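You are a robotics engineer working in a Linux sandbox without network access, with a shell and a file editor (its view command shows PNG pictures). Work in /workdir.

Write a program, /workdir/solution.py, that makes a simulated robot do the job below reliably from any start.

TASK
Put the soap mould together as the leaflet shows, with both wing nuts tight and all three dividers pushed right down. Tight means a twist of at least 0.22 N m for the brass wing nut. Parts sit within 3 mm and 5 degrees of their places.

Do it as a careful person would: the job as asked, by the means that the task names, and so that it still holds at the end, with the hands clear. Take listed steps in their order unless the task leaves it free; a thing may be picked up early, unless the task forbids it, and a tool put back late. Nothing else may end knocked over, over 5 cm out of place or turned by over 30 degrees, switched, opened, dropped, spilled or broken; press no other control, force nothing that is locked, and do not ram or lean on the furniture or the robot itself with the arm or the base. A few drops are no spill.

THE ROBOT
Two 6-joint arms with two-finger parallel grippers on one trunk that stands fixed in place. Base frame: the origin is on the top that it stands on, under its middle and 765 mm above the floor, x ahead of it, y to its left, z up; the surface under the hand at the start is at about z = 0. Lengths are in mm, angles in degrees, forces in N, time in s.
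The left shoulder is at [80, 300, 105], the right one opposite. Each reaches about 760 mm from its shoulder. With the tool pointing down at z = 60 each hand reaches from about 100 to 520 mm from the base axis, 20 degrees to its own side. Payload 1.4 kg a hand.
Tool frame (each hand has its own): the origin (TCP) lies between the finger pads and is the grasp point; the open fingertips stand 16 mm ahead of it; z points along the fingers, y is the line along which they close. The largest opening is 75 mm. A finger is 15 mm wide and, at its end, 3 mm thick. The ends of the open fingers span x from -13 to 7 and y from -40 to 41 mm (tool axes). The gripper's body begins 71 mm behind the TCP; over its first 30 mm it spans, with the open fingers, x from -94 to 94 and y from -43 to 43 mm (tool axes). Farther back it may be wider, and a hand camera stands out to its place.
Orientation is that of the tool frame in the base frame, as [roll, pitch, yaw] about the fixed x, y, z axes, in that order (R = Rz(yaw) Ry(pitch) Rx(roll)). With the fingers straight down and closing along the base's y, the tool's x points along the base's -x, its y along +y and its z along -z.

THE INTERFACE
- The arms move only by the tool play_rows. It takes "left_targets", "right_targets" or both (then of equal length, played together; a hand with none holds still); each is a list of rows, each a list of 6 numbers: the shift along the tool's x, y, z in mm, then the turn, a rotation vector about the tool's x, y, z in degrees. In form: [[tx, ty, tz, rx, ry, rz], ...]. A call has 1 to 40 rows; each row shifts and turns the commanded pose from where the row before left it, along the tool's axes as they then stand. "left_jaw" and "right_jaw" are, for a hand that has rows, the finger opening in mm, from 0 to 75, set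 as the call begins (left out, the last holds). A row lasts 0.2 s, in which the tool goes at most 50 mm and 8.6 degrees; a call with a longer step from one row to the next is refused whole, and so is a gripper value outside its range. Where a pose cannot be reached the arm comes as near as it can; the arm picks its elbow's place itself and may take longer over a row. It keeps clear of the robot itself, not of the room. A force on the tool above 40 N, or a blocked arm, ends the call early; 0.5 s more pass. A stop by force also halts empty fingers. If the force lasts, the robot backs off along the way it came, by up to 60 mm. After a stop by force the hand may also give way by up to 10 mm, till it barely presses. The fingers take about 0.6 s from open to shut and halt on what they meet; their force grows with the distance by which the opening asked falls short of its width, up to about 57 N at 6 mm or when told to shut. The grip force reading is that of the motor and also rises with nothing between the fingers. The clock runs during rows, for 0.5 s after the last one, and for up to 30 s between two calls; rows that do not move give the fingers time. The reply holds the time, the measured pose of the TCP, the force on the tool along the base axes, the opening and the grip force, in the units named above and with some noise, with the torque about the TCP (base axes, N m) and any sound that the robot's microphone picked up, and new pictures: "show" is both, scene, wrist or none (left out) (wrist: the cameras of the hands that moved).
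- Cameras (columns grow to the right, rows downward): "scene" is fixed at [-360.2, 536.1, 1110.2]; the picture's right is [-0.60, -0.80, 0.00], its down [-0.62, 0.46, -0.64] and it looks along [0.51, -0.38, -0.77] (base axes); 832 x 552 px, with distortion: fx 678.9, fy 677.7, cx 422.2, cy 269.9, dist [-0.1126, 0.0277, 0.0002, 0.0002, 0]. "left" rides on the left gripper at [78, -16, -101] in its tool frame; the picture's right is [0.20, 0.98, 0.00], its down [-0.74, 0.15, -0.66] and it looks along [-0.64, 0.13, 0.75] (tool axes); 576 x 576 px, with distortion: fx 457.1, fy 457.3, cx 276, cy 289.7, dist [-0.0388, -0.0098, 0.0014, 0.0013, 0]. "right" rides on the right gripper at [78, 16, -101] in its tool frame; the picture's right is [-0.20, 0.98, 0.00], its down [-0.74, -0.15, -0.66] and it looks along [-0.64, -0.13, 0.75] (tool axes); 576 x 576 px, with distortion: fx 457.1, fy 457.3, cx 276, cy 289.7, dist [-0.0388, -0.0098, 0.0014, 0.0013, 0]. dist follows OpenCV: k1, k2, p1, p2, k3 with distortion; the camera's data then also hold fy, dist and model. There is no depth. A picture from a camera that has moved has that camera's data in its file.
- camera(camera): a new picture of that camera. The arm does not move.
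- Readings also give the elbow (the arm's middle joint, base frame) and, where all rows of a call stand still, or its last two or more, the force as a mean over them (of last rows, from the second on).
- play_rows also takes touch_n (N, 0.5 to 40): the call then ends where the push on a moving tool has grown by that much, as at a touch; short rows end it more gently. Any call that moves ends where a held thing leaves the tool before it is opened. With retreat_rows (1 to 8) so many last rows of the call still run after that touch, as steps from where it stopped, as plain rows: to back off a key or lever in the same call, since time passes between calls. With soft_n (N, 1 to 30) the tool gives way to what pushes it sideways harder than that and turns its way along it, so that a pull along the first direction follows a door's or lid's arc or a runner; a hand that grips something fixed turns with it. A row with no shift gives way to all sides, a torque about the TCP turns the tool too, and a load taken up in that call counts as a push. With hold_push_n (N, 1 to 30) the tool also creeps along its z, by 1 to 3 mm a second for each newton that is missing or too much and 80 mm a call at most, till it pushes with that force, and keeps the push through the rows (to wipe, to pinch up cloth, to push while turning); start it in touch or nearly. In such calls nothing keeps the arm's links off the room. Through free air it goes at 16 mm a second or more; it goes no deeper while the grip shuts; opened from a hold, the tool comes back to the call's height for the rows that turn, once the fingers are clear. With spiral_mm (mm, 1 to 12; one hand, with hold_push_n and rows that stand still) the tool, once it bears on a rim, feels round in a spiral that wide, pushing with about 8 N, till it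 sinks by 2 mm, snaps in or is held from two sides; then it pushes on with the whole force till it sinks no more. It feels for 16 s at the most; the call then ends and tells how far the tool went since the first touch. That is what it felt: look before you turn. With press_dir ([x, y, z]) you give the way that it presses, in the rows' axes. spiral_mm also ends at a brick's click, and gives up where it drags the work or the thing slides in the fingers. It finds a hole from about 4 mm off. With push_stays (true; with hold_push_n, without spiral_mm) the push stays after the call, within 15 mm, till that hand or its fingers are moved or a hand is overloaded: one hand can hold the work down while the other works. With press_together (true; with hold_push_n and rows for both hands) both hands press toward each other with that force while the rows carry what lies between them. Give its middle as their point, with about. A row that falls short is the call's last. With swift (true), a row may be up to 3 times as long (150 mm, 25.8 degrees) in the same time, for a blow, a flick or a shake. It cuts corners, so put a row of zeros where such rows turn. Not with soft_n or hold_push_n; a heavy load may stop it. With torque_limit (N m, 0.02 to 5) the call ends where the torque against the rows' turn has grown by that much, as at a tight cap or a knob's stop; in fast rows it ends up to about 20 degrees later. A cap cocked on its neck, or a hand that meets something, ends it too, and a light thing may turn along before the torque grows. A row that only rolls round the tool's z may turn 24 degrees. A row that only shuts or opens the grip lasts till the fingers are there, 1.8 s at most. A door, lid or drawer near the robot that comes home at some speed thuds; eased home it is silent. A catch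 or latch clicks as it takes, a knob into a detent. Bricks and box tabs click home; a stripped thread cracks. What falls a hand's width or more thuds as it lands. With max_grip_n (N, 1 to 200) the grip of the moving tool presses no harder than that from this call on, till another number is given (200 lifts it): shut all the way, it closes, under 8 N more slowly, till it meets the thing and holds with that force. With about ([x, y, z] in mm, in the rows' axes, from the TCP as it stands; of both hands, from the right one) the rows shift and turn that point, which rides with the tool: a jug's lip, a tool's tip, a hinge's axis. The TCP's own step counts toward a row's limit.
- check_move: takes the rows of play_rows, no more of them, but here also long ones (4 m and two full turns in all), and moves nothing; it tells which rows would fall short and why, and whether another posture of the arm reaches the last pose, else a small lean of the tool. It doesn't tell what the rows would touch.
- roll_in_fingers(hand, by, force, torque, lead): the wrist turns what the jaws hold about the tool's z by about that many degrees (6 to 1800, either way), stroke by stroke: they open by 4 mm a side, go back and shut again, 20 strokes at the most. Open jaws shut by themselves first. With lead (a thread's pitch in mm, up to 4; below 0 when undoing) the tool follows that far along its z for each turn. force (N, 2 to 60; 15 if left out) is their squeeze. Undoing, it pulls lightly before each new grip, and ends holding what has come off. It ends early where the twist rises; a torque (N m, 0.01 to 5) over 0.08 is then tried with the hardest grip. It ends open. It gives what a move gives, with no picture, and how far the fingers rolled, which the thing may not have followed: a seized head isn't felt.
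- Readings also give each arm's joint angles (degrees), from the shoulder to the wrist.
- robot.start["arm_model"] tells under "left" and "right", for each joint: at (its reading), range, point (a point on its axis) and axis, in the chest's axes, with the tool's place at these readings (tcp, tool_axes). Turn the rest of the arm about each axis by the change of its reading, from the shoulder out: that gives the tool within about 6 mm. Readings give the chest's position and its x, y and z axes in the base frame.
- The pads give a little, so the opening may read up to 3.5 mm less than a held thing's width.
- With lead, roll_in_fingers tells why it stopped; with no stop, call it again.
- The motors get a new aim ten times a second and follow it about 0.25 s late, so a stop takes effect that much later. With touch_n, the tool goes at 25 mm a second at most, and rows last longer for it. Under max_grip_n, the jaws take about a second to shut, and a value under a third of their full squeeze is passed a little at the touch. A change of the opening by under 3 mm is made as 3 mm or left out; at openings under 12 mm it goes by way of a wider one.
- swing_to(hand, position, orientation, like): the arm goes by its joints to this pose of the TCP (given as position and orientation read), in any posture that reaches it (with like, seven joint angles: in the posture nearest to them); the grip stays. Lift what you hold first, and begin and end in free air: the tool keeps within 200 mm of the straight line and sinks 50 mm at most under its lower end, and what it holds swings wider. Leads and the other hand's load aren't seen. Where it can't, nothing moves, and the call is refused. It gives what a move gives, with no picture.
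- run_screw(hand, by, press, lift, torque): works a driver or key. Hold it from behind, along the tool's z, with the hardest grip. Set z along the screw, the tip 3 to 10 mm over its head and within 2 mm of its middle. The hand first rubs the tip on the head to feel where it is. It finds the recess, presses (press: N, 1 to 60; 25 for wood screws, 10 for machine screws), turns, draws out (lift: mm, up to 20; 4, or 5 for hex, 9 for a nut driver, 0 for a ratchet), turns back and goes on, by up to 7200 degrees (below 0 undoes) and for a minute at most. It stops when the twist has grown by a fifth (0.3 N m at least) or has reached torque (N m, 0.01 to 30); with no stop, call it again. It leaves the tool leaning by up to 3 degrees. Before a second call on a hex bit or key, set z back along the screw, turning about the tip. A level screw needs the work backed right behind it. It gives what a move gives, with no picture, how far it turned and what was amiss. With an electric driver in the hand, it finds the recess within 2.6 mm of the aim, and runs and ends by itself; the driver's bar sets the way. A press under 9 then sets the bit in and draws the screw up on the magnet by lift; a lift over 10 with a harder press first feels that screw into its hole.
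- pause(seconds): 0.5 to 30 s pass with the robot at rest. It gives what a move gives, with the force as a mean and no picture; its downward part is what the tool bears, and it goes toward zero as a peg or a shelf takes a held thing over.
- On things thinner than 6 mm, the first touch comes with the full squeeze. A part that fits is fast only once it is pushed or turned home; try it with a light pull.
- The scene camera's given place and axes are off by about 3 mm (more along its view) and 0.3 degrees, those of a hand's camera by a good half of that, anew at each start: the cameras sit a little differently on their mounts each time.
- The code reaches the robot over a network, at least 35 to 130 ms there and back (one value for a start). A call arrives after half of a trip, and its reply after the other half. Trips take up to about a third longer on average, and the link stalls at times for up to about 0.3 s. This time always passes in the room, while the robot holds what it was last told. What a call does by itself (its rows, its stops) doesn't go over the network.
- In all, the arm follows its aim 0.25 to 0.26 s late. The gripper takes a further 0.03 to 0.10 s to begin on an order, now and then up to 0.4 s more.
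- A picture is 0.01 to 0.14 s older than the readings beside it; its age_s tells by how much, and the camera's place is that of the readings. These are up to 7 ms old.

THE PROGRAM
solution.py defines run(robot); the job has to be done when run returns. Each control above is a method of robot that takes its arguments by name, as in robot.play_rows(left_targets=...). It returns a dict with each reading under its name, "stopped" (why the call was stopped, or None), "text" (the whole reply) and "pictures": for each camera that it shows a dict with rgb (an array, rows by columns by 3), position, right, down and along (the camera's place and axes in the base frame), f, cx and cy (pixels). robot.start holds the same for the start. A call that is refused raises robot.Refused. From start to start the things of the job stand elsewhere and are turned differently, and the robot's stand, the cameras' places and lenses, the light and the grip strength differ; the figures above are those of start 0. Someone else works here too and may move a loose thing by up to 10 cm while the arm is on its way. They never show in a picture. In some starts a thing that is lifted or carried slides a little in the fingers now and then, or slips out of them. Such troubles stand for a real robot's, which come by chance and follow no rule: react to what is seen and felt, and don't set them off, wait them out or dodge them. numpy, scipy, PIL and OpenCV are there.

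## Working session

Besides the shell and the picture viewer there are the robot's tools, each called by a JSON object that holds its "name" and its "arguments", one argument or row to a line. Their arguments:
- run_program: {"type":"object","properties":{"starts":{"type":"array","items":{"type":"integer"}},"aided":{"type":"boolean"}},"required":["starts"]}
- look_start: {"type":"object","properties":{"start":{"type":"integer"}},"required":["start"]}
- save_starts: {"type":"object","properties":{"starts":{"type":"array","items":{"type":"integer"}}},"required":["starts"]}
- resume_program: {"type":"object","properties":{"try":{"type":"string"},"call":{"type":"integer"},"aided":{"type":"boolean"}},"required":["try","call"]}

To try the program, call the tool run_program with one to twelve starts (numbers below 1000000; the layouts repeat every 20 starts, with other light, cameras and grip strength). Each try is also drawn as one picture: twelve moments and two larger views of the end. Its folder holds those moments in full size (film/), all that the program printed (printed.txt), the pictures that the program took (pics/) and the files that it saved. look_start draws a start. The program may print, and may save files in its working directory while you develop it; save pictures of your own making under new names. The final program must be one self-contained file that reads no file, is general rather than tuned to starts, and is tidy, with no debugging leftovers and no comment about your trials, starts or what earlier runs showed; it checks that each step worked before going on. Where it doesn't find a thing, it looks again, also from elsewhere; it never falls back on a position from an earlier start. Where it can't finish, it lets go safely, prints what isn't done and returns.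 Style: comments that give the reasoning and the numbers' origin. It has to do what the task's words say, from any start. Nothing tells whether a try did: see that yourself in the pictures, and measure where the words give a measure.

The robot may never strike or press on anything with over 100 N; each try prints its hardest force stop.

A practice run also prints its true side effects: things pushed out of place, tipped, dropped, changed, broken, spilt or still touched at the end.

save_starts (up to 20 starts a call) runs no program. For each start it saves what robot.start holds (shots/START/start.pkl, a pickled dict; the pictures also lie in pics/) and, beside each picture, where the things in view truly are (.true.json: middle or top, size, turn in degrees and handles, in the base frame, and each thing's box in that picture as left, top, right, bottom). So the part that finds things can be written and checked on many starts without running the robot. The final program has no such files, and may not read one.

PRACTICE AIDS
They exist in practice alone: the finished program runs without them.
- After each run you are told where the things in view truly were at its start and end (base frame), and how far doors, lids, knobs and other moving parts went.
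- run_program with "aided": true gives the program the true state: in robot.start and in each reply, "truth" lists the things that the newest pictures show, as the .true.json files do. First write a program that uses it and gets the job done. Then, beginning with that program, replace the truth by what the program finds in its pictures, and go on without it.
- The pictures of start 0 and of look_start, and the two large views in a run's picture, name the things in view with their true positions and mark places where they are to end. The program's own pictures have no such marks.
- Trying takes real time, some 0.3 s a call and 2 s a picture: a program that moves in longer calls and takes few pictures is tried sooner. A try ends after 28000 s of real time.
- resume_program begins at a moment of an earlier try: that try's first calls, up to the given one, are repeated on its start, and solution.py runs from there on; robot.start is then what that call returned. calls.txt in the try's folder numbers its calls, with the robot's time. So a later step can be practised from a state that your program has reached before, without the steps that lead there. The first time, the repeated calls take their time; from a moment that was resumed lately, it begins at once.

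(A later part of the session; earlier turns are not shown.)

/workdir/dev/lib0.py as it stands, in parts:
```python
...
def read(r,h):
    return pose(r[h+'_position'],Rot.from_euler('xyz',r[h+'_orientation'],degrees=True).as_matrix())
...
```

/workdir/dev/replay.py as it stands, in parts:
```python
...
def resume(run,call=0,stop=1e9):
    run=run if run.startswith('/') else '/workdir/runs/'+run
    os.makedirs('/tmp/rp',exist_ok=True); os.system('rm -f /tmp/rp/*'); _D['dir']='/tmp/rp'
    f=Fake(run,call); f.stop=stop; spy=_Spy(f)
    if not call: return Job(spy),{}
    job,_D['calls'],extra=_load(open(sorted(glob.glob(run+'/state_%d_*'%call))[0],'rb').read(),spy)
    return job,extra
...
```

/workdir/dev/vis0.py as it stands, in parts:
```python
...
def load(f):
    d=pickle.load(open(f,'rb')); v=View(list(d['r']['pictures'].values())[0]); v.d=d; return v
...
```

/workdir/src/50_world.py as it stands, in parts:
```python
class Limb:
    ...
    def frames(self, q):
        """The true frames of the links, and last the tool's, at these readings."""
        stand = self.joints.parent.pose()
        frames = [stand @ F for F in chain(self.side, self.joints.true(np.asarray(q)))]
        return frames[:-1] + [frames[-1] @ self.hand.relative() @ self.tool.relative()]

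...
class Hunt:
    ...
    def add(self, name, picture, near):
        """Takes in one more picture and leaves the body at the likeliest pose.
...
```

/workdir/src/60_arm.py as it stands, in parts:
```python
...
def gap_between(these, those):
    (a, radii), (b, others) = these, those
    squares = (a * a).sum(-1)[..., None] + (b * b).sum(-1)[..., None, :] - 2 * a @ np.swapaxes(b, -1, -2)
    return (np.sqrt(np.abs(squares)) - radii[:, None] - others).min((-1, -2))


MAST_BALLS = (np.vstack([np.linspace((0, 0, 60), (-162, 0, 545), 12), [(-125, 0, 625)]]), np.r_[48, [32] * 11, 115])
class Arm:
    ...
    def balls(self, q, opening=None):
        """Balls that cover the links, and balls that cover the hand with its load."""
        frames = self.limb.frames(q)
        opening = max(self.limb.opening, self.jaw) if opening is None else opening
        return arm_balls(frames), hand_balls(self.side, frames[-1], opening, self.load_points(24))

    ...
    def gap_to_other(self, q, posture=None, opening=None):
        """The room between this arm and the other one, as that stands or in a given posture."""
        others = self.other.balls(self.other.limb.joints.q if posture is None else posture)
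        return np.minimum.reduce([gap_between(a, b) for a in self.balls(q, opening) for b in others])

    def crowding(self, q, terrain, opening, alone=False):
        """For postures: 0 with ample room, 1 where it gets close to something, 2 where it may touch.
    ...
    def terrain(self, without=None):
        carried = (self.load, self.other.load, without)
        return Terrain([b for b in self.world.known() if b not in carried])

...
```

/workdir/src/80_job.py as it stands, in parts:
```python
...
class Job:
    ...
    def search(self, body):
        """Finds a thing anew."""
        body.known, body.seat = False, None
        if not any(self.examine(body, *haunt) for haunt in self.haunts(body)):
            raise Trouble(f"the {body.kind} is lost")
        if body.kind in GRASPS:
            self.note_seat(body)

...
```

```bash
cd /workdir; for s in 1 3 5 6 7 8 9; do echo "== $s"; grep TROUBLE runs/022_start$s/log.txt | cut -d' ' -f4- | sed 's/[0-9.]* mm/N mm/' | sort | uniq -c | sort -rn; done; grep -E "carry|held|gripped|TROUBLE|found|set down|seated" runs/022_start5/log.txt | sed -n '/carry nut/,$p' | cut -c1-150 | head -40
```

```text
== 1
      2 the right arm would come too near the robot
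      2 the nut has slid in the fingers
      1 the right arm finds no free way
      1 the right arm fell short
      1 the nut twisted in the fingers
== 3
      7 the nut has slid in the fingers
      1 the nut twisted in the fingers
      1 the end slipped from the fingers
      1 the end isn't where it was
== 5
      2 the right arm finds no free way
      1 the right arm would come too near the robot
      1 the right arm can't reach there
      1 the nut isn't where it was
      1 the left arm finds no free way
      1 the grip on the nut is N mm wide
== 6
      4 the right arm would come too near the robot
      3 the nut has slid in the fingers
      2 the nut slipped from the fingers
      1 the nut twisted in the fingers
== 7
      4 the left arm finds no free way
      3 the nut has slid in the fingers
      2 the left arm would come too near the robot
== 8
      8 no way to bring the nut to its place
      1 the right arm was stopped: stopped in row 1 (right hand): the force on the tool passed its limit at 43 N (the readings are from after the stop); the commanded pose is now the measured one
      1 the nut twisted in the fingers
      1 the nut slipped from the fingers
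      1 the nut has slid in the fingers
      1 the left arm was stopped: stopped in row 30 (left hand): the arm was blocked (arm near the robot's body); the commanded pose is now the measured one
== 9
     10 the right arm would come too near the robot
      1 the right arm was stopped: stopped in row 1 (right hand): the arm was blocked (forearm on something outside); the commanded pose is now the measured one
      1 the nut has slid in the fingers
175 203s carry nut right 6.67 True [0.0 10.8 21.8 93.5 93.5 -49.7] [296.7 -123.4 83.2 0.1 0.0 62.1]
189 224s gripped [1.6 1.3 -0.6 -0.7 0.2 -0.5] 0.00
189 224s TROUBLE the grip on the nut is 0.0 mm wide
192 228s carry nut right 7.57 True [0.0 11.2 21.0 90.7 90.7 -52.4] [296.7 -123.3 83.2 0.1 0.0 62.2]
195 234s TROUBLE the nut isn't where it was
208 249s found nut [145.5 -208.2 8.6] 116.34
208 249s carry nut right 23.50 False [2.0 12.0 6.5 90.0 -0.0 0.0] [150.0 70.0 8.8 20.5 116.4 116.4]
209 249s TROUBLE the right arm would come too near the robot
209 249s carry nut right 24.25 False [-0.1 12.2 6.5 89.8 7.9 7.9] [150.0 130.0 8.8 89.0 15.7 15.7]
216 278s gripped [1.1 0.7 -0.6 0.3 0.3 0.0] 19.90
218 280s held 24.05 False False [-0.4 12.8 7.5 81.6 18.5 6.2] [140.0 -120.0 8.8 89.0 15.7 15.7]
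222 285s TROUBLE the right arm can't reach there
222 285s held 20.78 False False [0.0 11.8 7.6 82.4 16.0 3.3] [120.0 -150.0 8.8 20.5 116.4 116.4]
222 285s TROUBLE the right arm finds no free way
222 285s held 20.78 False False [0.0 11.8 7.6 82.4 16.0 3.3] [120.0 -150.0 8.8 20.5 116.4 116.4]
222 285s TROUBLE the right arm finds no free way
222 285s held 22.25 False False [0.0 11.8 7.6 82.4 16.0 3.3] [150.0 130.0 8.8 37.9 104.1 104.1]
233 317s   set down [0.6 15.5 -0.4 -0.1 -0.2 -0.2] 89.93
245 333s found nut [164.6 154.1 7.8] 117.79
245 333s carry nut left 23.92 False [0.0 12.9 10.4 61.9 -61.9 73.7] [150.0 130.0 8.8 37.9 104.1 104.1]
254 349s gripped [0.9 -0.1 0.4 -0.1 0.1 -0.1] 44.60
256 350s held 18.46 False False [-0.1 12.8 12.5 62.0 -62.4 75.0] [150.0 130.0 8.8 37.9 104.1 104.1]
266 361s   set down [0.1 -1.1 2.6 -1.0 0.1 0.5] 88.98
276 367s found nut [160.1 143.1 8.7] 117.32
276 367s carry nut left 23.91 False [0.0 12.3 9.0 61.9 61.9 -73.7] [150.0 130.0 8.8 37.9 104.1 104.1]
276 367s TROUBLE the left arm finds no free way
276 367s carry nut left 23.91 False [0.0 12.9 10.4 61.9 -61.9 73.7] [150.0 130.0 8.8 37.9 104.1 104.1]
286 390s gripped [0.1 0.1 -0.6 0.0 -0.0 -0.1] 44.40
288 392s held 18.48 False False [-0.1 13.7 11.1 61.3 -61.2 74.4] [150.0 130.0 8.8 37.9 104.1 104.1]
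298 402s   set down [-0.2 -1.4 3.2 -1.2 -0.0 -0.3] 88.80
309 409s found nut [160.5 143.2 8.9] 117.57
309 409s carry nut left 23.92 False [0.0 12.9 10.4 61.9 -61.9 73.7] [150.0 130.0 8.8 37.9 104.1 104.1]
318 423s gripped [0.7 -0.6 -0.4 -0.2 0.0 -0.2] 44.40
320 425s held 18.47 False False [0.0 13.5 11.5 61.4 -62.2 74.6] [150.0 130.0 8.8 37.9 104.1 104.1]
329 435s   set down [0.3 0.3 1.4 -0.4 0.3 -0.0] 89.60
335 439s found nut [159.1 138.6 10.0] 90.64
335 439s carry nut right 22.43 False [-2.0 12.0 6.5 -0.0 127.3 -127.3] [150.0 70.0 8.8 20.5 116.4 116.4]
347 467s gripped [-0.4 0.2 -0.5 0.3 -0.3 -0.2] 11.80
349 469s held 18.32 False False [-3.4 11.5 6.6 -12.5 119.3 -124.1] [150.0 70.0 8.8 20.5 116.4 116.4]
359 479s   set down [-0.9 2.2 -1.1 -0.2 -0.2 -0.2] 89.83
```

```bash
cd /workdir && cat > dev/nl.sh <<'E'
grep -E "carry|held|gripped|TROUBLE|found|set down|seated|tight" /workdir/runs/$1/log.txt | sed -n "/carry ${3:-nut}/,\$p" | sed -E 's/\.[0-9]+//g; s/ [0-9]+s / /; s/False/F/g; s/True/T/g; s/-0\b/0/g; s/TROUBLE the/!/' | cut -c1-100 | uniq | head -${2:-40}
E
for s in 1 3 6; do echo "== $s"; bash dev/nl.sh 022_start$s 34; done
```

```text
== 1
188 carry nut right 6 T [0 11 24 104 -104 37] [323 -70 83 0 0 69]
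194 ! right arm fell short
194 carry nut right 6 T [0 10 22 96 96 -46] [323 -70 83 0 0 69]
195 ! right arm would come too near the robot
195 carry nut right 6 T [0 11 21 90 90 -52] [323 -70 83 0 0 69]
207 gripped [0 0 0 0 0 0] 44
209 held 2 T F [0 11 21 90 92 -52] [323 -70 83 0 0 69]
227 seated [0 -1 0 0 0 0] 0
289 tight 0 (-74 0)
289 carry nut right 22 F [-2 12 6 0 127 -127] [150 -60 8 89 15 15]
297 gripped [0 0 0 0 0 0] 11
299 held 18 F F [-2 13 6 -7 126 -123] [150 -60 8 89 15 15]
308   set down [0 2 0 0 0 0] 90
316 found nut [156 -68 9] 90
316 carry nut left 22 F [2 12 6 90 0 0] [150 60 8 20 116 116]
328 gripped [0 0 0 0 0 0] 12
330 held 18 F F [3 12 6 89 -9 -9] [150 -60 8 89 15 15]
334 ! nut twisted in the fingers
344   set down [0 1 0 0 0 0] 90
360 found nut [161 -75 7] 117
360 carry nut right 23 F [0 12 9 61 61 -73] [150 0 8 20 116 116]
367 gripped [0 0 -1 0 0 0] 44
369 held 18 F F [0 13 8 62 62 -73] [150 0 8 20 116 116]
379   set down [0 0 0 0 0 0] 89
390 found nut [155 9 9] 90
390 carry nut right 22 F [-2 12 6 0 127 -127] [150 -60 8 89 15 15]
401 gripped [0 0 -1 0 0 0] 10
403 held 18 F F [-2 13 6 -6 126 -123] [150 -60 8 89 15 15]
412   set down [0 1 0 0 0 0] 90
420 found nut [157 -73 7] 117
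420 carry nut right 23 F [0 12 10 61 -61 73] [240 -190 16 90 0 0]
429 gripped [0 0 0 0 0 0] 44
431 held 18 F F [0 12 10 61 -61 74] [240 -190 16 90 0 0]
442   set down [0 0 1 0 0 0] 89
== 3
327 carry nut right 23 F [-2 12 6 0 127 -127] [110 -120 8 86 31 31]
336 gripped [0 0 0 0 0 0] 13
338 held 19 F F [-4 10 6 -11 120 -123] [110 -120 8 86 31 31]
348   set down [0 0 0 0 0 0] 90
357 found nut [117 -131 7] 118
357 carry nut right 24 F [0 12 6 -10 -122 122] [200 -210 17 90 0 0]
369 gripped [0 0 0 0 0 0] 12
371 held 19 F F [-3 11 6 -16 118 -120] [130 20 8 73 61 61]
385   set down [0 1 0 0 0 0] 89
401 found nut [144 18 7] 90
401 carry nut left 23 F [2 12 6 90 0 0] [130 -40 8 80 46 46]
412 gripped [0 0 0 0 0 0] 14
413 ! nut twisted in the fingers
420   set down [1 5 0 0 0 0] 91
436 found nut [129 -16 7] 116
436 carry nut right 25 F [0 13 12 69 -69 69] [110 -120 8 86 31 31]
444 gripped [0 0 0 0 0 0] 44
446 held 18 F F [0 12 13 69 -70 68] [110 -120 8 86 31 31]
457   set down [0 -1 1 0 0 0] 89
466 found nut [118 -128 8] 89
466 carry nut right 23 F [-4 11 6 -10 122 -122] [110 -120 8 86 31 31]
475 gripped [0 0 0 0 0 0] 11
477 held 18 F F [-3 11 6 -12 120 -122] [110 -120 8 86 31 31]
487   set down [0 0 0 0 0 0] 89
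493 found nut [120 -131 6] 117
493 carry nut right 24 F [0 12 10 61 -61 73] [110 -120 8 86 31 31]
500 gripped [0 0 0 0 0 0] 44
502 held 18 F F [0 11 10 61 -60 72] [110 -120 8 86 31 31]
513   set down [0 0 1 0 0 0] 89
523 found nut [118 -128 8] 89
523 carry nut right 23 F [-4 11 6 -10 122 -122] [110 -120 8 86 31 31]
530 gripped [0 0 0 0 0 0] 12
532 held 18 F F [-3 11 6 -12 120 -123] [110 -120 8 86 31 31]
542   set down [0 0 0 0 0 0] 90
== 6
198 carry nut right 22 F [2 12 6 90 0 0] [200 -160 17 52 90 90]
208 gripped [0 0 0 0 0 0] 10
210 held 18 F F [3 13 6 90 -7 -5] [200 -160 17 52 90 90]
220   set down [0 0 0 0 0 0] 90
226 found nut [210 -155 16] 89
226 carry nut right 22 F [0 12 6 -10 -122 122] [260 -390 8 90 0 0]
233 gripped [0 0 0 0 0 0] 14
235 ! nut has slid in the fingers
245   set down [0 0 0 0 0 0] 87
252 found nut [193 -369 7] 117
252 carry nut left 25 F [0 13 11 46 46 -80] [200 -160 16 80 46 46]
259 gripped [0 0 0 0 0 0] 44
261 held 19 F F [0 13 11 46 45 -80] [200 -160 16 80 46 46]
274   set down [0 -1 0 0 0 0] 90
282 found nut [209 -163 16] 91
282 carry nut right 23 F [-2 12 6 0 127 -127] [200 -160 17 90 0 0]
293 gripped [0 0 0 0 0 0] 13
294 ! nut twisted in the fingers
304   set down [-1 4 1 0 0 0] 89
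310 found nut [274 -373 8] 116
310 carry nut right 23 F [0 14 14 79 79 -62] [200 -160 12 24 20 78]
322 gripped [0 0 0 0 0 0] 44
324 held 17 F F [0 13 14 79 79 -61] [200 -160 12 24 20 78]
328 STOPPED stopped in row 5 (right hand): the held thing left the tool; the commanded pose is now t
328 ! nut slipped from the fingers
335 found nut [291 -384 7] 116
335 carry nut right 24 F [0 13 11 69 69 -69] [200 -160 17 52 90 90]
348 gripped [0 0 0 0 0 0] 44
350 held 18 F F [0 13 10 70 68 -68] [200 -160 17 52 90 90]
362   set down [0 0 0 0 0 0] 90
373 found nut [210 -156 17] 89
373 carry nut right 22 F [0 12 6 -10 -122 122] [200 -160 16 90 0 0]
380 gripped [0 0 0 0 0 0] 15
382 ! nut has slid in the fingers
```

```bash
cd /workdir && grep -c "False True" runs/022*/log.txt | tr '\n' ' '; for s in 8 9; do echo "== $s"; bash dev/nl.sh 022_start$s 70 | tail -n +8 | head -24; done; cat > dev/t24.py <<'E'
exec(open('/workdir/dev/replay.py').read())
for s in sys.argv[2:]:
    run=f'{sys.argv[1]}_start{s}'; R={n:(nm,k,r) for n,nm,k,r in pickle.load(open(f'/workdir/runs/{run}/replies.pkl','rb'))}; seen=set()
    for l in open(f'/workdir/runs/{run}/log.txt'):
        if 'TROUBLE' in l and ('too near' in l or 'free way' in l or 'short' in l):
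            n=int(l.split()[0])
            if n in seen: continue
            seen.add(n); job,_=resume(run,n); a=job.left if 'left' in l else job.right
            if not len(a.refused): continue
            q=a.refused[-1]; (c,r),hand=a.balls(q); T=a.limb.frames(q)[-1]
            m=re.search(r'\(row \d+: ([^;]*)',R[n][2]['text'])
            print(s,n,a.name[0],l.split()[-1],q.round().astype(int),T[:3,3].round().astype(int),'arm %.0f mast %.0f %.0f other %.0f crowd %d'%(gap_between(hand,(c[:-5],r[:-5])),gap_between(hand,MAST_BALLS),gap_between((c,r),MAST_BALLS),a.gap_to_other(q),a.crowding(q[None],a.terrain(),a.limb.opening)[0]),m.group(1)[-18:] if m else '')
E
python3 dev/t24.py 022 1 5 6 7 9 | sed 's/  */ /g'
```

```text
runs/022_start1/log.txt:0 runs/022_start3/log.txt:2 runs/022_start4/log.txt:0 runs/022_start5/log.txt:0 runs/022_start6/log.txt:1 runs/022_start7/log.txt:0 runs/022_start8/log.txt:0 runs/022_start9/log.txt:0 == 8
244 carry nut right 0 T [0 1 22 127 127 0] [300 -74 82 0 0 -125]
256 gripped [0 0 0 0 0 0] 44
258 held 0 T F [0 1 22 -127 -127 0] [300 -74 82 0 0 -125]
280 seated [0 0 0 -1 0 0] 0
344 tight 0 (-161 0)
344 carry nut right 23 F [2 12 6 90 0 0] [130 -120 8 20 116 116]
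354 gripped [0 0 0 0 0 0] 12
356 held 19 F F [3 13 6 91 -8 -6] [120 110 8 20 116 116]
359 ! nut twisted in the fingers
367   set down [1 1 0 0 0 0] 89
379 found nut [124 125 8] 91
379 carry nut left 23 F [-2 12 6 0 127 -127] [130 -60 8 89 15 15]
386 gripped [0 0 0 0 0 0] 12
388 held 19 F F [-3 10 6 -12 120 -121] [130 -60 8 89 15 15]
399   set down [0 2 1 0 0 0] 90
410 found nut [137 -87 8] 116
410 carry nut right 23 F [0 12 10 61 -61 73] [130 -120 8 80 46 46]
419 gripped [0 0 0 0 0 0] 44
421 held 18 F F [0 12 10 61 -62 73] [130 -120 8 80 46 46]
431   set down [0 0 3 -1 0 0] 89
444 found nut [144 -129 8] 118
444 carry nut right 24 F [0 13 11 69 69 -69] [290 -200 17 90 0 0]
451 gripped [0 0 0 0 0 0] 44
453 held 18 F F [0 14 9 68 69 -69] [290 -200 17 90 0 0]
== 9
291 carry nut left 22 F [2 12 6 90 0 0] [160 -90 17 89 15 15]
302 gripped [0 0 -1 0 0 0] 12
304 held 18 F F [2 12 6 91 -8 -6] [160 -90 17 80 46 46]
314   set down [0 0 1 0 0 0] 90
327 found nut [167 -96 17] 90
327 carry nut right 23 F [0 12 6 -10 -122 122] [260 -370 8 90 0 0]
338 gripped [0 0 0 0 0 0] 12
340 held 19 F F [-4 10 6 -14 121 -119] [160 -90 17 89 15 15]
350   set down [-1 0 0 0 0 0] 89
356 found nut [166 -111 15] 116
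356 carry nut right 24 F [0 11 8 54 -54 77] [260 -370 8 90 0 0]
365 gripped [-1 0 0 0 0 0] 44
367 held 19 F F [0 11 8 55 -54 77] [260 -370 8 90 0 0]
377   set down [-1 0 3 -1 0 0] 88
383 found nut [257 -388 9] 116
383 carry nut right 23 F [0 12 9 61 61 -73] [200 -370 8 90 0 0]
392 gripped [0 0 0 0 0 0] 44
394 held 18 F F [0 13 7 62 61 -73] [200 -370 8 90 0 0]
403   set down [0 0 -1 0 0 0] 90
410 found nut [197 -379 9] 87
410 carry nut right 31 F [4 11 6 -29 -110 110] [200 -200 17 37 104 104]
419 gripped [0 0 0 0 0 0] 15
421 ! nut has slid in the fingers
430   set down [-4 2 0 0 0 -1] 88
1 194 r short [ 57 -52 165 26 122 44] [ 219 -181 28] arm 11 mast 110 174 other 238 crowd 2 t the robot's body
1 195 r robot [ 44 17 119 80 109 -31] [ 226 -256 67] arm 23 mast 175 209 other 113 crowd 2 t the robot's body
1 450 r way [ 16 -18 133 66 90 102] [ 240 -212 67] arm 29 mast 224 215 other 370 crowd 2 
1 476 r robot [ 29 -18 140 59 69 76] [ 163 -140 60] arm 25 mast 136 213 other 327 crowd 2 t the robot's body
5 209 r robot [ 18 -17 142 58 90 -38] [ 202 -279 29] arm 20 mast 192 204 other 429 crowd 2 t the robot's body
5 222 r way [ 38 -15 139 61 74 55] [ 123 -143 51] arm 39 mast 98 200 other 358 crowd 2 
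5 276 l way [ 27 -15 138 62 71 75] [162 146 61] arm 29 mast 137 208 other 330 crowd 2 
6 508 r robot [ 44 -23 144 54 70 -77] [ 175 -175 28] arm 18 mast 129 200 other 349 crowd 2 t the robot's body
6 509 r robot [-37 -26 148 55 69 -83] [ 192 -376 21] arm 3 mast 282 179 other 471 crowd 2 t the robot's body
6 510 r robot [ 54 -21 143 53 80 -67] [ 174 -174 29] arm 22 mast 111 173 other 334 crowd 2 t the robot's body
6 511 r robot [-25 -25 147 54 79 -71] [ 193 -375 22] arm 5 mast 276 197 other 491 crowd 2 t the robot's body
7 375 l robot [ 45 -22 147 54 62 -89] [146 159 19] arm 23 mast 121 189 other 334 crowd 2 t the robot's body
7 376 l way [ 19 -13 142 64 63 61] [144 159 59] arm 18 mast 153 212 other 360 crowd 2 
7 377 l robot [ 45 -22 147 54 62 -89] [146 159 19] arm 23 mast 121 189 other 334 crowd 2 t the robot's body
7 378 l way [ 56 -24 138 63 72 -78] [144 158 59] arm 25 mast 116 177 other 321 crowd 2 
7 558 l way [ 20 -12 141 65 63 65] [144 157 60] arm 19 mast 152 212 other 354 crowd 2 
9 437 r robot [-82 7 135 72 60 37] [ 179 -385 60] arm 16 mast 326 213 other 503 crowd 2 t the robot's body
9 438 r robot [-79 6 141 58 63 43] [ 181 -385 21] arm 22 mast 329 213 other 503 crowd 2 t the robot's body
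9 439 r robot [-71 -9 145 55 71 55] [ 183 -382 21] arm 12 mast 323 213 other 499 crowd 2 t the robot's body
9 440 r robot [-63 -18 147 54 78 65] [ 184 -380 21] arm 6 mast 315 198 other 466 crowd 2 t the robot's body
9 441 r robot [-56 -24 148 54 87 73] [ 181 -384 21] arm 3 mast 312 172 other 450 crowd 2 t the robot's body
9 442 r robot [-82 7 135 72 60 37] [ 179 -385 60] arm 16 mast 326 213 other 503 crowd 2 t the robot's body
9 443 r robot [-79 6 141 58 63 43] [ 181 -385 21] arm 22 mast 329 213 other 503 crowd 2 t the robot's body
9 444 r robot [-71 -9 145 55 71 55] [ 183 -382 21] arm 12 mast 323 213 other 499 crowd 2 t the robot's body
9 445 r robot [-63 -18 147 54 78 65] [ 184 -380 21] arm 6 mast 315 198 other 466 crowd 2 t the robot's body
9 446 r robot [-56 -24 148 54 87 73] [ 181 -384 21] arm 3 mast 312 172 other 450 crowd 2 t the robot's body
```

```bash
cd /workdir && wc -l src/*.py && cat src/70_grasps.py
```

```text
     2 src/00_head.py
   101 src/10_geometry.py
    62 src/20_kinematics.py
   225 src/30_shapes.py
   411 src/40_vision.py
   323 src/50_world.py
   380 src/60_arm.py
   349 src/70_grasps.py
   603 src/80_job.py
  2456 total

# ----------------------------------------------------------------------------
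# Choosing how to take a part and where to put it
# ----------------------------------------------------------------------------

class Grasps:
    """Ways to hold one kind of part across one width: tool poses in the part's frame, with their costs.

    slack widens the check on the width, and press is how much farther the hand is aimed before it shuts.
    With `spare`, they leave the part's upper edge free for the other hand.
    """

    def __init__(self, width, poses, costs, kind=None, slack=0, press=0, spare=False):
        self.width, self.poses, self.costs = width, poses, costs
        self.slack, self.press, self.spare = slack, press, spare
        if kind:
            # Only the pads may touch the part.
            points = np.vstack([hand_points(1, width + 6), CAMERA_POINTS[-1]])
            room = np.where(points[:, 2] > -40, 1.5, 8.0)
            fits = np.array([(SHAPES[kind].depth(apply(T, points)) < -room).all() for T in poses])
            self.poses, self.costs = poses[fits], costs[fits]


def pinch(x, z):
    """From a point between the pads (tool axes) to the tool, when it points down."""
    return DOWN @ shift(-x, 0, -z)


def face_grasps(kind, thickness, height, offsets, depths):
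    """By a plate's two faces, from its upper edge; the hand may lean in the plate's plane to gain reach."""
    x, depth, flip, lean = grid(offsets, depths, (0, 180), np.arange(-40, 41, 5.0))
    poses = shift(x, 0, height - depth) @ turn(Z, flip) @ turn(Y, lean) @ pinch(-2, 9)
    return Grasps(thickness, poses, (lean / 20) ** 2 + np.abs(x) / 15 + (max(depths) - depth) / 4, kind)


def spare_grasps(kind, thickness, height, offsets):
    """By a plate's two faces, from its lower edge or from an end."""
    reach = SHAPES[kind].corners[:, 0].max() - 14
    spots = np.array([(x, 14, 180) for x in offsets] + [(s * reach, 0.4 * height, 90 * s) for s in (-1, 1)])
    i, flip, lean = grid(range(len(spots)), (0, 180), np.arange(-40, 41, 20.0))
    x, z, way = spots[i].T
    poses = shift(x, 0, z) @ turn(Y, way) @ turn(Z, flip) @ turn(Y, lean) @ pinch(-2, 9)
    return Grasps(thickness, poses, 1 + (lean / 30) ** 2 + np.abs(x) / 15, kind, spare=True)


def edge_grasps(kind, thickness, height, offsets, depths):
    """A plate that has fallen flat, by its upper and lower edge; depths are those of the fingertips."""
    x, depth, face, flip, lean = grid(offsets, depths, (-90, 90), (0, 180), np.arange(-30, 31, 15.0))
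    hands = turn(Z, flip) @ turn(Y, lean) @ pinch(0, FINGER_TIP)
    tips = apply(hands, FINGER_POINTS)[..., 2].min(1)
    poses = shift(x, 0, height / 2) @ turn(X, face) @ shift(z=thickness / 2 - depth - tips) @ hands
    costs = 2 + (lean / 20) ** 2 + np.abs(x) / 25 + (max(depths) - depth) / 2
    # A divider is so thin that the fingertips have to rest on what it lies on; 3 mm give about 6 N.
    return Grasps(height, poses, costs, kind, press=3 * (thickness < 6))


def lug_grasps():
    """An end by the sides of its lug: then the hand can lean across the plate."""
    y, flip, lean = grid((-20, -28), (90, 270), np.r_[-120:-59:15, -45:46:5, 60:121:15])
    poses = shift(0, y, 49) @ turn(Z, flip) @ turn(Y, lean) @ pinch(-2, 9)
    return Grasps(29.5, poses, 1 + np.minimum((lean / 20) ** 2, 5) + (y < -25) * 0.5, "end")


def wing_grasps():
    """A nut by its wing tips, from any side. Lying, they are only 5 mm up, so the pads' very ends must do."""
    pads = np.array([(-1, 7, 0), (-1, 12.4, 1), (3, 13.6, 2), (-4.5, 13.3, 2)])
    i, flip, lean = grid(range(len(pads)), (90, 270), np.r_[-130:-79:10, -76:-39:4, -30:31:10, 40:77:4, 80:131:10])
    poses = shift(z=WING_TIP[1]) @ turn(X, lean) @ turn(Z, flip) @ pinch(pads[i, 0], pads[i, 1])
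    return Grasps(2 * WING_TIP[0], poses, pads[i, 2] + np.abs(lean) / 40, "nut")


def boss_grasps():
    """A lying nut by the faces of its boss, with one finger between the wings; only to shift it."""
    tilt, flip, lean = grid((-NUT_LYING, -90, 90, NUT_LYING), (0, 180), np.arange(-30, 31, 10.0))
    level = shift(z=6.5) @ turn(X, tilt)
    return Grasps(16.0, level @ turn(Z, flip) @ turn(Y, lean) @ pinch(-2, 12),
                  4 + (lean / 20) ** 2 + (np.abs(tilt) > 90), slack=4)


GRASPS = {
    "side": [face_grasps("side", 12, 60, (0, -20, 20), [14]), spare_grasps("side", 12, 60, (0, -40, 40)),
             edge_grasps("side", 12, 60, np.arange(-75, 76, 25), (9.5, 6))],
    "end": [face_grasps("end", 12, 56, (-28, 28, -36, 36), [12]), lug_grasps(), spare_grasps("end", 12, 56, (-28, 28)),
            edge_grasps("end", 12, 56, (-28, 28, -35, 35), (12, 9, 6, 4))],
    "long": [face_grasps("long", 4, 68, (0, -12, 12), [12]), spare_grasps("long", 4, 68, (0, -40, 40)),
             edge_grasps("long", 4, 68, (0, -16, 16, -48, 48), [3.2])],
    "short": [face_grasps("short", 4, 68, (-17, 17, -23, 23), (2, 6, 10)), spare_grasps("short", 4, 68, (-20, 20)),
              edge_grasps("short", 4, 68, (0, -14, 14, -26, 26), [3.2])],
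    "nut": [wing_grasps(), boss_grasps()],
}
LIFT = 40.0                             # the open fingers then clear the part's top by 15 mm
# How high above its seat a part can first meet something, and how much higher it is brought in.
ENTRY = {"side": 4.0, "end": 56.0, "long": 56.0, "short": 68.0, "nut": STUD_TOP - WALL_TOP - NUT_BITES}
HOVER = 12.0
# The heights at which it has to find a way in: groove, half-lap and stud, ribs, between the sides, half-lap.
GATES = {"side": [4.0], "end": [28.0], "long": [55.0], "short": [56.0, 34.0], "nut": [ENTRY["nut"]]}
TAKE_GAP, LEAVE_GAP = 18.0, 9.0         # by how much the fingers are wider than the part


def awkwardness(arm, terrain, places, grasps, gap, moves):
    """For each place of a part and each grasp: a cost, infinite where the hand can't be there.

    moves are further poses of the part for each place, which the arm must reach too.
    """
    costs = np.full((len(places), len(grasps.poses)), np.inf)
    opening = min(grasps.width + gap, 75)
    hand = hand_points(arm.side, opening)
    # The cheap tests come first: the lean, the surface that the part is on, the joints' ranges.
    rims = hand[ConvexHull(hand).vertices]
    up = places[:, None, None, 2] @ grasps.poses
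    lowest = (up[..., 0, :3] @ rims.T).min(-1) + up[..., 0, 3]
    i, j = np.nonzero((up[..., 0, 2] < -np.cos(60 * RAD)) & (lowest > 0.3))
    margin = np.full(len(i), np.inf)
    for poses in moves + [places]:
        q = arm.limb.solve(poses[i] @ grasps.poses[j])
        margin = np.minimum(margin, joint_margin(q))
        # The estimate of the arm may yet change by a degree or two.
        i, j, q, margin = (a[(margin > 2.5) & ~arm.shuns(q)] for a in (i, j, q, margin))
    with arm.holding(None):
        for k in range(0, len(i), 1500):
            some = slice(k, k + 1500)
            tools = places[i[some]] @ grasps.poses[j[some]]
            points = apply(tools.astype(np.float32), hand.astype(np.float32))
            gaps = np.minimum(arm.own_gap(q[some], opening), arm.gap_to_other(q[some], Arm.PARKED, opening) - 17)
            cost = (1.5 * terrain.hits(points, 4, 1.5) + 0.7 * terrain.hits(points, 8, 3) + (tilt_of(tools @ DOWN) / 35) ** 2
                    + (9 - margin[some]).clip(0) ** 2 / 12 + ((30 - gaps).clip(0) / 9) ** 2)
            costs[i[some], j[some]] = np.where(terrain.hits(points, 2, 0.3) | (gaps < 3), np.inf, cost)
    return costs


def resting_places(terrain, part):
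    """Free spots to put a part down between two grasps.

    Returns its poses, what each costs, and the number of the pose in which it ends up.
    """
    shape, nut = part.shape, part.kind == "nut"
    if part.kind not in ("nut", "end", "side"):
        return np.zeros((0, 4, 4)), np.zeros(0), np.zeros(0, int)      # dividers are too thin to stand
    x, y = grid(np.arange(110, 420, 10.0), np.arange(-400, 400, 10.0))
    spots = np.c_[x, y, 0 * x]
    spots[:, 2] = terrain.under(spots)
    ring = circle(0, 0, 0, 28, 16)
    level = np.abs(terrain.under(spots[:, None] + ring) - spots[:, 2:]).max(1) < 1
    room = sum(terrain.under(spots, margin) < spots[:, 2] + 21 for margin in (30, 45, 60, 80, 100))
    usable = level & (spots[:, 2] < BOARD_TOP + 2) & (room > 1)
    # Roomy ones, spread out, and best where both arms reach.
    merit = np.where(usable, room - np.abs(y) / 100 - np.abs(x - 200) / 150, -np.inf)
    chosen = []
    while len(chosen) < (14 if nut else 7) and np.isfinite(merit.max()):
        chosen.append(np.argmax(merit))
        merit[norm(spots - spots[chosen[-1]], axis=1) < 60] = -np.inf
    # A nut let go leaning rights itself from up to 42 degrees, for its weight sits low in the boss.
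    leans = np.array([0, -20, 20, -29, 29, -90, 90] if nut else [0], float)
    spot, yaw, lean = grid(np.array(chosen, int), np.arange(0, 360 if part.kind == "end" else 180, 20.0), leans)
    turns = turn(Z, yaw) @ turn(X, lean)
    poses = shift(*spots[spot].T) @ shift(z=-apply(turns, shape.corners)[..., 2].min(1)) @ turns
    blocked = terrain.hits(apply(poses, shape.points[::4]), 12, -1.0)
    rights = np.abs(lean) < 45
    ends_up = np.where(rights, np.arange(len(poses)) // len(leans) * len(leans), np.arange(len(poses)))
    return poses, np.where(blocked, np.inf, rights * (lean / 15) ** 2), ends_up


class Hold:
    """One arm with one grasp."""

    def __init__(self, arm, grasps, number):
        self.arm, self.grasp = arm, grasps.poses[number]
        self.width, self.slack, self.press = grasps.width, grasps.slack, grasps.press
        self.opening = min(self.width + TAKE_GAP, 75)


class Carry:
    """One carry: to a seat, to a resting place, or to a pose in the air where the other hand (`heir`) takes over."""

    def __init__(self, cost, hold=None, place=None, seat=None, heir=None):
        self.cost, self.hold, self.place, self.seat, self.heir = cost, hold, place, seat, heir


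@functools.lru_cache(maxsize=None)
def hand_model(side, opening):
    """A hand's shape, its outline's points, and the room that each of them needs from the other hand."""
    points = hand_points(side, opening)
    return Shape(hand_pieces(opening) + camera_pieces(side), step=50), points, np.interp(points[:, 2], (-70, 0), (16, 7.5))


class Meeting:
    """A part is passed from hand to hand in the air. The hands come and go along their own fingers."""

    AWAY = 85.0     # from that far, either hand is clear of the other and of the part

    def __init__(self, part, giver, heir):
        self.part, self.holds = part, (giver, heir)

    def hands_fit(self):
        giver, heir = self.holds
        across = inverse(giver.grasp) @ heir.grasp
        models = hand_model(giver.arm.side, round(min(giver.width + LEAVE_GAP, 75))), hand_model(heir.arm.side, round(heir.opening))
        shut = hand_model(giver.arm.side, round(giver.width)), hand_model(heir.arm.side, round(heir.width))
        backs = shift(z=np.linspace(0, -self.AWAY, 6))
        # A few points of the shut hands settle most cases.
        for pair, poses, stride in ((shut, across, 9), (shut, across, 1), (models, across @ backs, 1), (models, inverse(backs) @ across, 1)):
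            for (shape, _, _), (_, points, room), T in zip(pair, pair[::-1], (poses, inverse(poses))):
                if (shape.depth(apply(T, points[::stride])) > -room[::stride]).any():
                    return False
        return all(gap_between(hand_balls(giver.arm.side, a, giver.opening), hand_balls(heir.arm.side, across @ b, heir.opening)) > 17
                   for a, b in (backs[[0, -1]], backs[[-1, 0]]))

    def place(self, terrain):
        """The pose of the part that leaves both arms most room, and its cost; infinite if there is none."""
        left, right = sorted(self.holds, key=lambda hold: -hold.arm.side)
        # Start from the pose in which the hands point at each other along y.
        y = unit(right.grasp[:3, 2] - left.grasp[:3, 2] + (left.grasp[:3, 3] - right.grasp[:3, 3]) / 200)
        x = unit(np.cross(y, np.eye(3)[np.argmin(np.abs(y))]))
        square = shift()
        square[:3, :3] = x, y, np.cross(x, y)
        ahead, up, yaw, pitch, roll = grid((210, 290), (170, 240), np.arange(-60, 61, 20), np.arange(0, 360, 20), np.arange(-40, 41, 20))
        places = shift(ahead, 0, up) @ turn(Z, yaw) @ turn(X, roll) @ turn(Y, pitch) @ square @ shift(*-self.part.shape.middle)
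        postures = [hold.arm.limb.solve(places[:, None] @ hold.grasp @ shift(z=[0, -self.AWAY])) for hold in self.holds]
        margin = np.min([joint_margin(q) - 180 * hold.arm.shuns(q) for q, hold in zip(postures, self.holds)], (0, 2))
        best = np.argsort(-margin)[:min((margin > 6).sum(), 60)]
        if not len(best):
            return None, np.inf
        places, postures = places[best], [q[best] for q in postures]
        costs, balls = (25 - margin[best]).clip(0) ** 2 / 100 + places[:, 2, 3] / 1000, []
        for hold, q in zip(self.holds, postures):
            with hold.arm.holding(None):
                balls.append(hold.arm.balls(q[:, 0], hold.opening))
                costs[hold.arm.crowding(q[:, 1], terrain, hold.opening, alone=True) > 0] = np.inf
            with hold.arm.holding(apply(inverse(hold.grasp), self.part.shape.points)):
                costs[hold.arm.crowding(q[:, 0], terrain, hold.opening, alone=True) > 0] = np.inf
        (links, hand), (other_links, other_hand) = balls
        for a, b in ((links, other_links), (links, other_hand), (hand, other_links)):
            costs[gap_between(a, b) < 22] = np.inf
        return places[np.argmin(costs)], costs.min()


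class Plan:
    """The cheapest ways to bring a part to one of the seats (poses on the base).

    Where no grasp does for both ends of the way, the part is put down in between, or passed to the other hand.
    """

    HOP = 12.0      # one more carry is worse than any but a very awkward grasp
    PASS = 18.0     # and passing it in the air is more delicate still

    def __init__(self, arms, world, part, seats):
        self.world, self.part, self.seats = world, part, seats
        self.options = [(arm, grasps) for arm in arms for grasps in GRASPS[part.kind]]
        self.terrain = arms[0].terrain(without=part)
        self.goals = world.base.pose() @ seats
        self.places, self.extra, self.ends_up = resting_places(self.terrain, part)
        self.onward = None

    def seating(self, arm, grasps):
        """Costs of putting the part on each seat with each grasp."""
        moves = [shift(z=max(ENTRY[self.part.kind] + HOVER, LIFT)) @ self.goals]
        return awkwardness(arm, self.terrain, self.goals, grasps, LEAVE_GAP, moves)

    def stopping(self, arm, grasps, over=0.0):
        return awkwardness(arm, self.terrain, shift(z=over) @ self.places, grasps, TAKE_GAP, [shift(z=LIFT) @ self.places])

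    def with_stops(self, seating, stopping):
        """Costs of leaving the part on each seat, and then at each resting place with all that must follow."""
        return np.vstack([seating, stopping + (self.onward[self.ends_up] + self.extra + self.HOP)[:, None]])

    def look_ahead(self):
        """Works out, for each resting place, what the rest of the way costs from there, with up to three more stops."""
        if self.onward is None:
            stops = [self.stopping(*option) for option in self.options]
            seatings = self.costs = [self.seating(*option) for option in self.options]
            for _ in range(3):
                self.onward = np.min([(stop + grasps.costs + cost.min(0)).min(1)
                                      for stop, cost, (_, grasps) in zip(stops, self.costs, self.options)], 0)
                self.costs = [self.with_stops(*pair) for pair in zip(seatings, stops)]

    def cheapest(self, options, totals):
        k = int(np.argmin([t.min() for t in totals]))
        i, number = np.unravel_index(np.argmin(totals[k]), totals[k].shape)
        place = np.concatenate([self.goals, self.places])[i]
        return Carry(totals[k].min(), Hold(*options[k], number), place, self.seats[i] if i < len(self.seats) else None)

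    def passing(self, options, takes, best):
        """A carry to the other hand that does better than `best`, given the costs of the first grasps; else `best`."""
        def ranked(options, costs):
            return sorted(((cost[n], Hold(*option, n)) for option, cost in zip(options, costs)
                           for n in np.flatnonzero(np.isfinite(cost))), key=lambda pair: pair[0])

        rests = [grasps.costs + cost.min(0) for (_, grasps), cost in zip(self.options, self.costs)]
        # From a spare grasp it can nearly always be passed back.
        least = {arm: min(rest.min() for (a, _), rest in zip(self.options, rests) if a is arm) for arm, _ in self.options}
        rests = [np.minimum(rest, grasps.costs + self.PASS + 2 + least[arm.other]) if grasps.spare else rest
                 for (arm, grasps), rest in zip(self.options, rests)]
        pairs = [(a + self.PASS + b, giver, heir) for (a, giver), (b, heir)
                 in itertools.product(ranked(options, takes), ranked(self.options, rests)) if giver.arm is not heir.arm]
        tries = 80
        for cost, giver, heir in sorted(pairs, key=lambda pair: pair[0]):
            if cost > best.cost - 0.5 or not tries:
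                break
            meeting = Meeting(self.part, giver, heir)
            if meeting.hands_fit():
                tries -= 1
                place, extra = meeting.place(self.terrain)
                if cost + extra < best.cost:
                    best = Carry(cost + extra, giver, place, heir=heir)
        return best

    def from_rest(self):
        """The next carry of the part from where it is; its cost is infinite if there is none."""
        here = shift(z=np.clip(self.world.sinking(self.part), 0, 3)) @ self.part.pose()[None]
        above = [shift(z=lift_of(self.world, self.part)) @ here]
        takes = [awkwardness(arm, self.terrain, here, g, TAKE_GAP, above)[0] + g.costs for arm, g in self.options]
        carry = self.cheapest(self.options, [take + self.seating(*o) for take, o in zip(takes, self.options)])
        if carry.cost > self.HOP and np.isfinite(np.concatenate(takes)).any():
            self.look_ahead()
            carry = self.cheapest(self.options, [take + cost for take, cost in zip(takes, self.costs)])
            carry = self.passing(self.options, takes, carry)
        return carry

    def from_hand(self, arm):
        """Where to bring the part, as it now sits in that hand."""
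        option = (arm, Grasps(arm.limb.opening + 1, inverse(self.part.relative())[None], np.zeros(1)))
        seating = self.seating(*option)
        if seating.min() <= self.HOP:
            return self.cheapest([option], [seating])
        self.look_ahead()
        # If the fingertips stand out below the part, it is let go from a little higher.
        stopping = np.minimum(self.stopping(*option, 1), self.stopping(*option, 5) + 3)
        return self.passing([option], [np.zeros(1)], self.cheapest([option], [self.with_stops(seating, stopping)]))


def lift_of(world, part):
    """How far a part has to rise to be free: out of the mould, or out of a rack (15 mm high)."""
    return ENTRY[part.kind] + HOVER if part.parent is world.base and part.kind != "side" else LIFT


def seats_of(kind):
    """For each place of that kind of part, the poses on the base in which it sits right."""
    half = turn(Z, np.array([0.0, 180.0]))
    return {"side": [shift(0, s * GROOVE_Y, GROOVE_FLOOR) @ half for s in (-1, 1)],
            "end": [shift(s * NOTCH_X, 0, BASE_TOP) @ turn(Z, np.array([90.0 * s])) for s in (-1, 1)],
            "nut": [shift(s * STUD_X, 0, WALL_TOP + NUT_BITES) @ turn(Z, np.arange(0, 360, 20.0)) for s in (-1, 1)],
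            "long": [shift(0, 0, BASE_TOP) @ half],
            "short": [shift(s * SLOT_X, 0, BASE_TOP) @ turn(Z, 90) @ half for s in (-1, 1)]}[kind]



def proud(part, error):
    """How far the higher end of a part stands above its seat, given its pose's error as a shift and a turn."""
    return error[2] + abs(error[4]) * RAD * part.shape.corners[:, 0].max()
```

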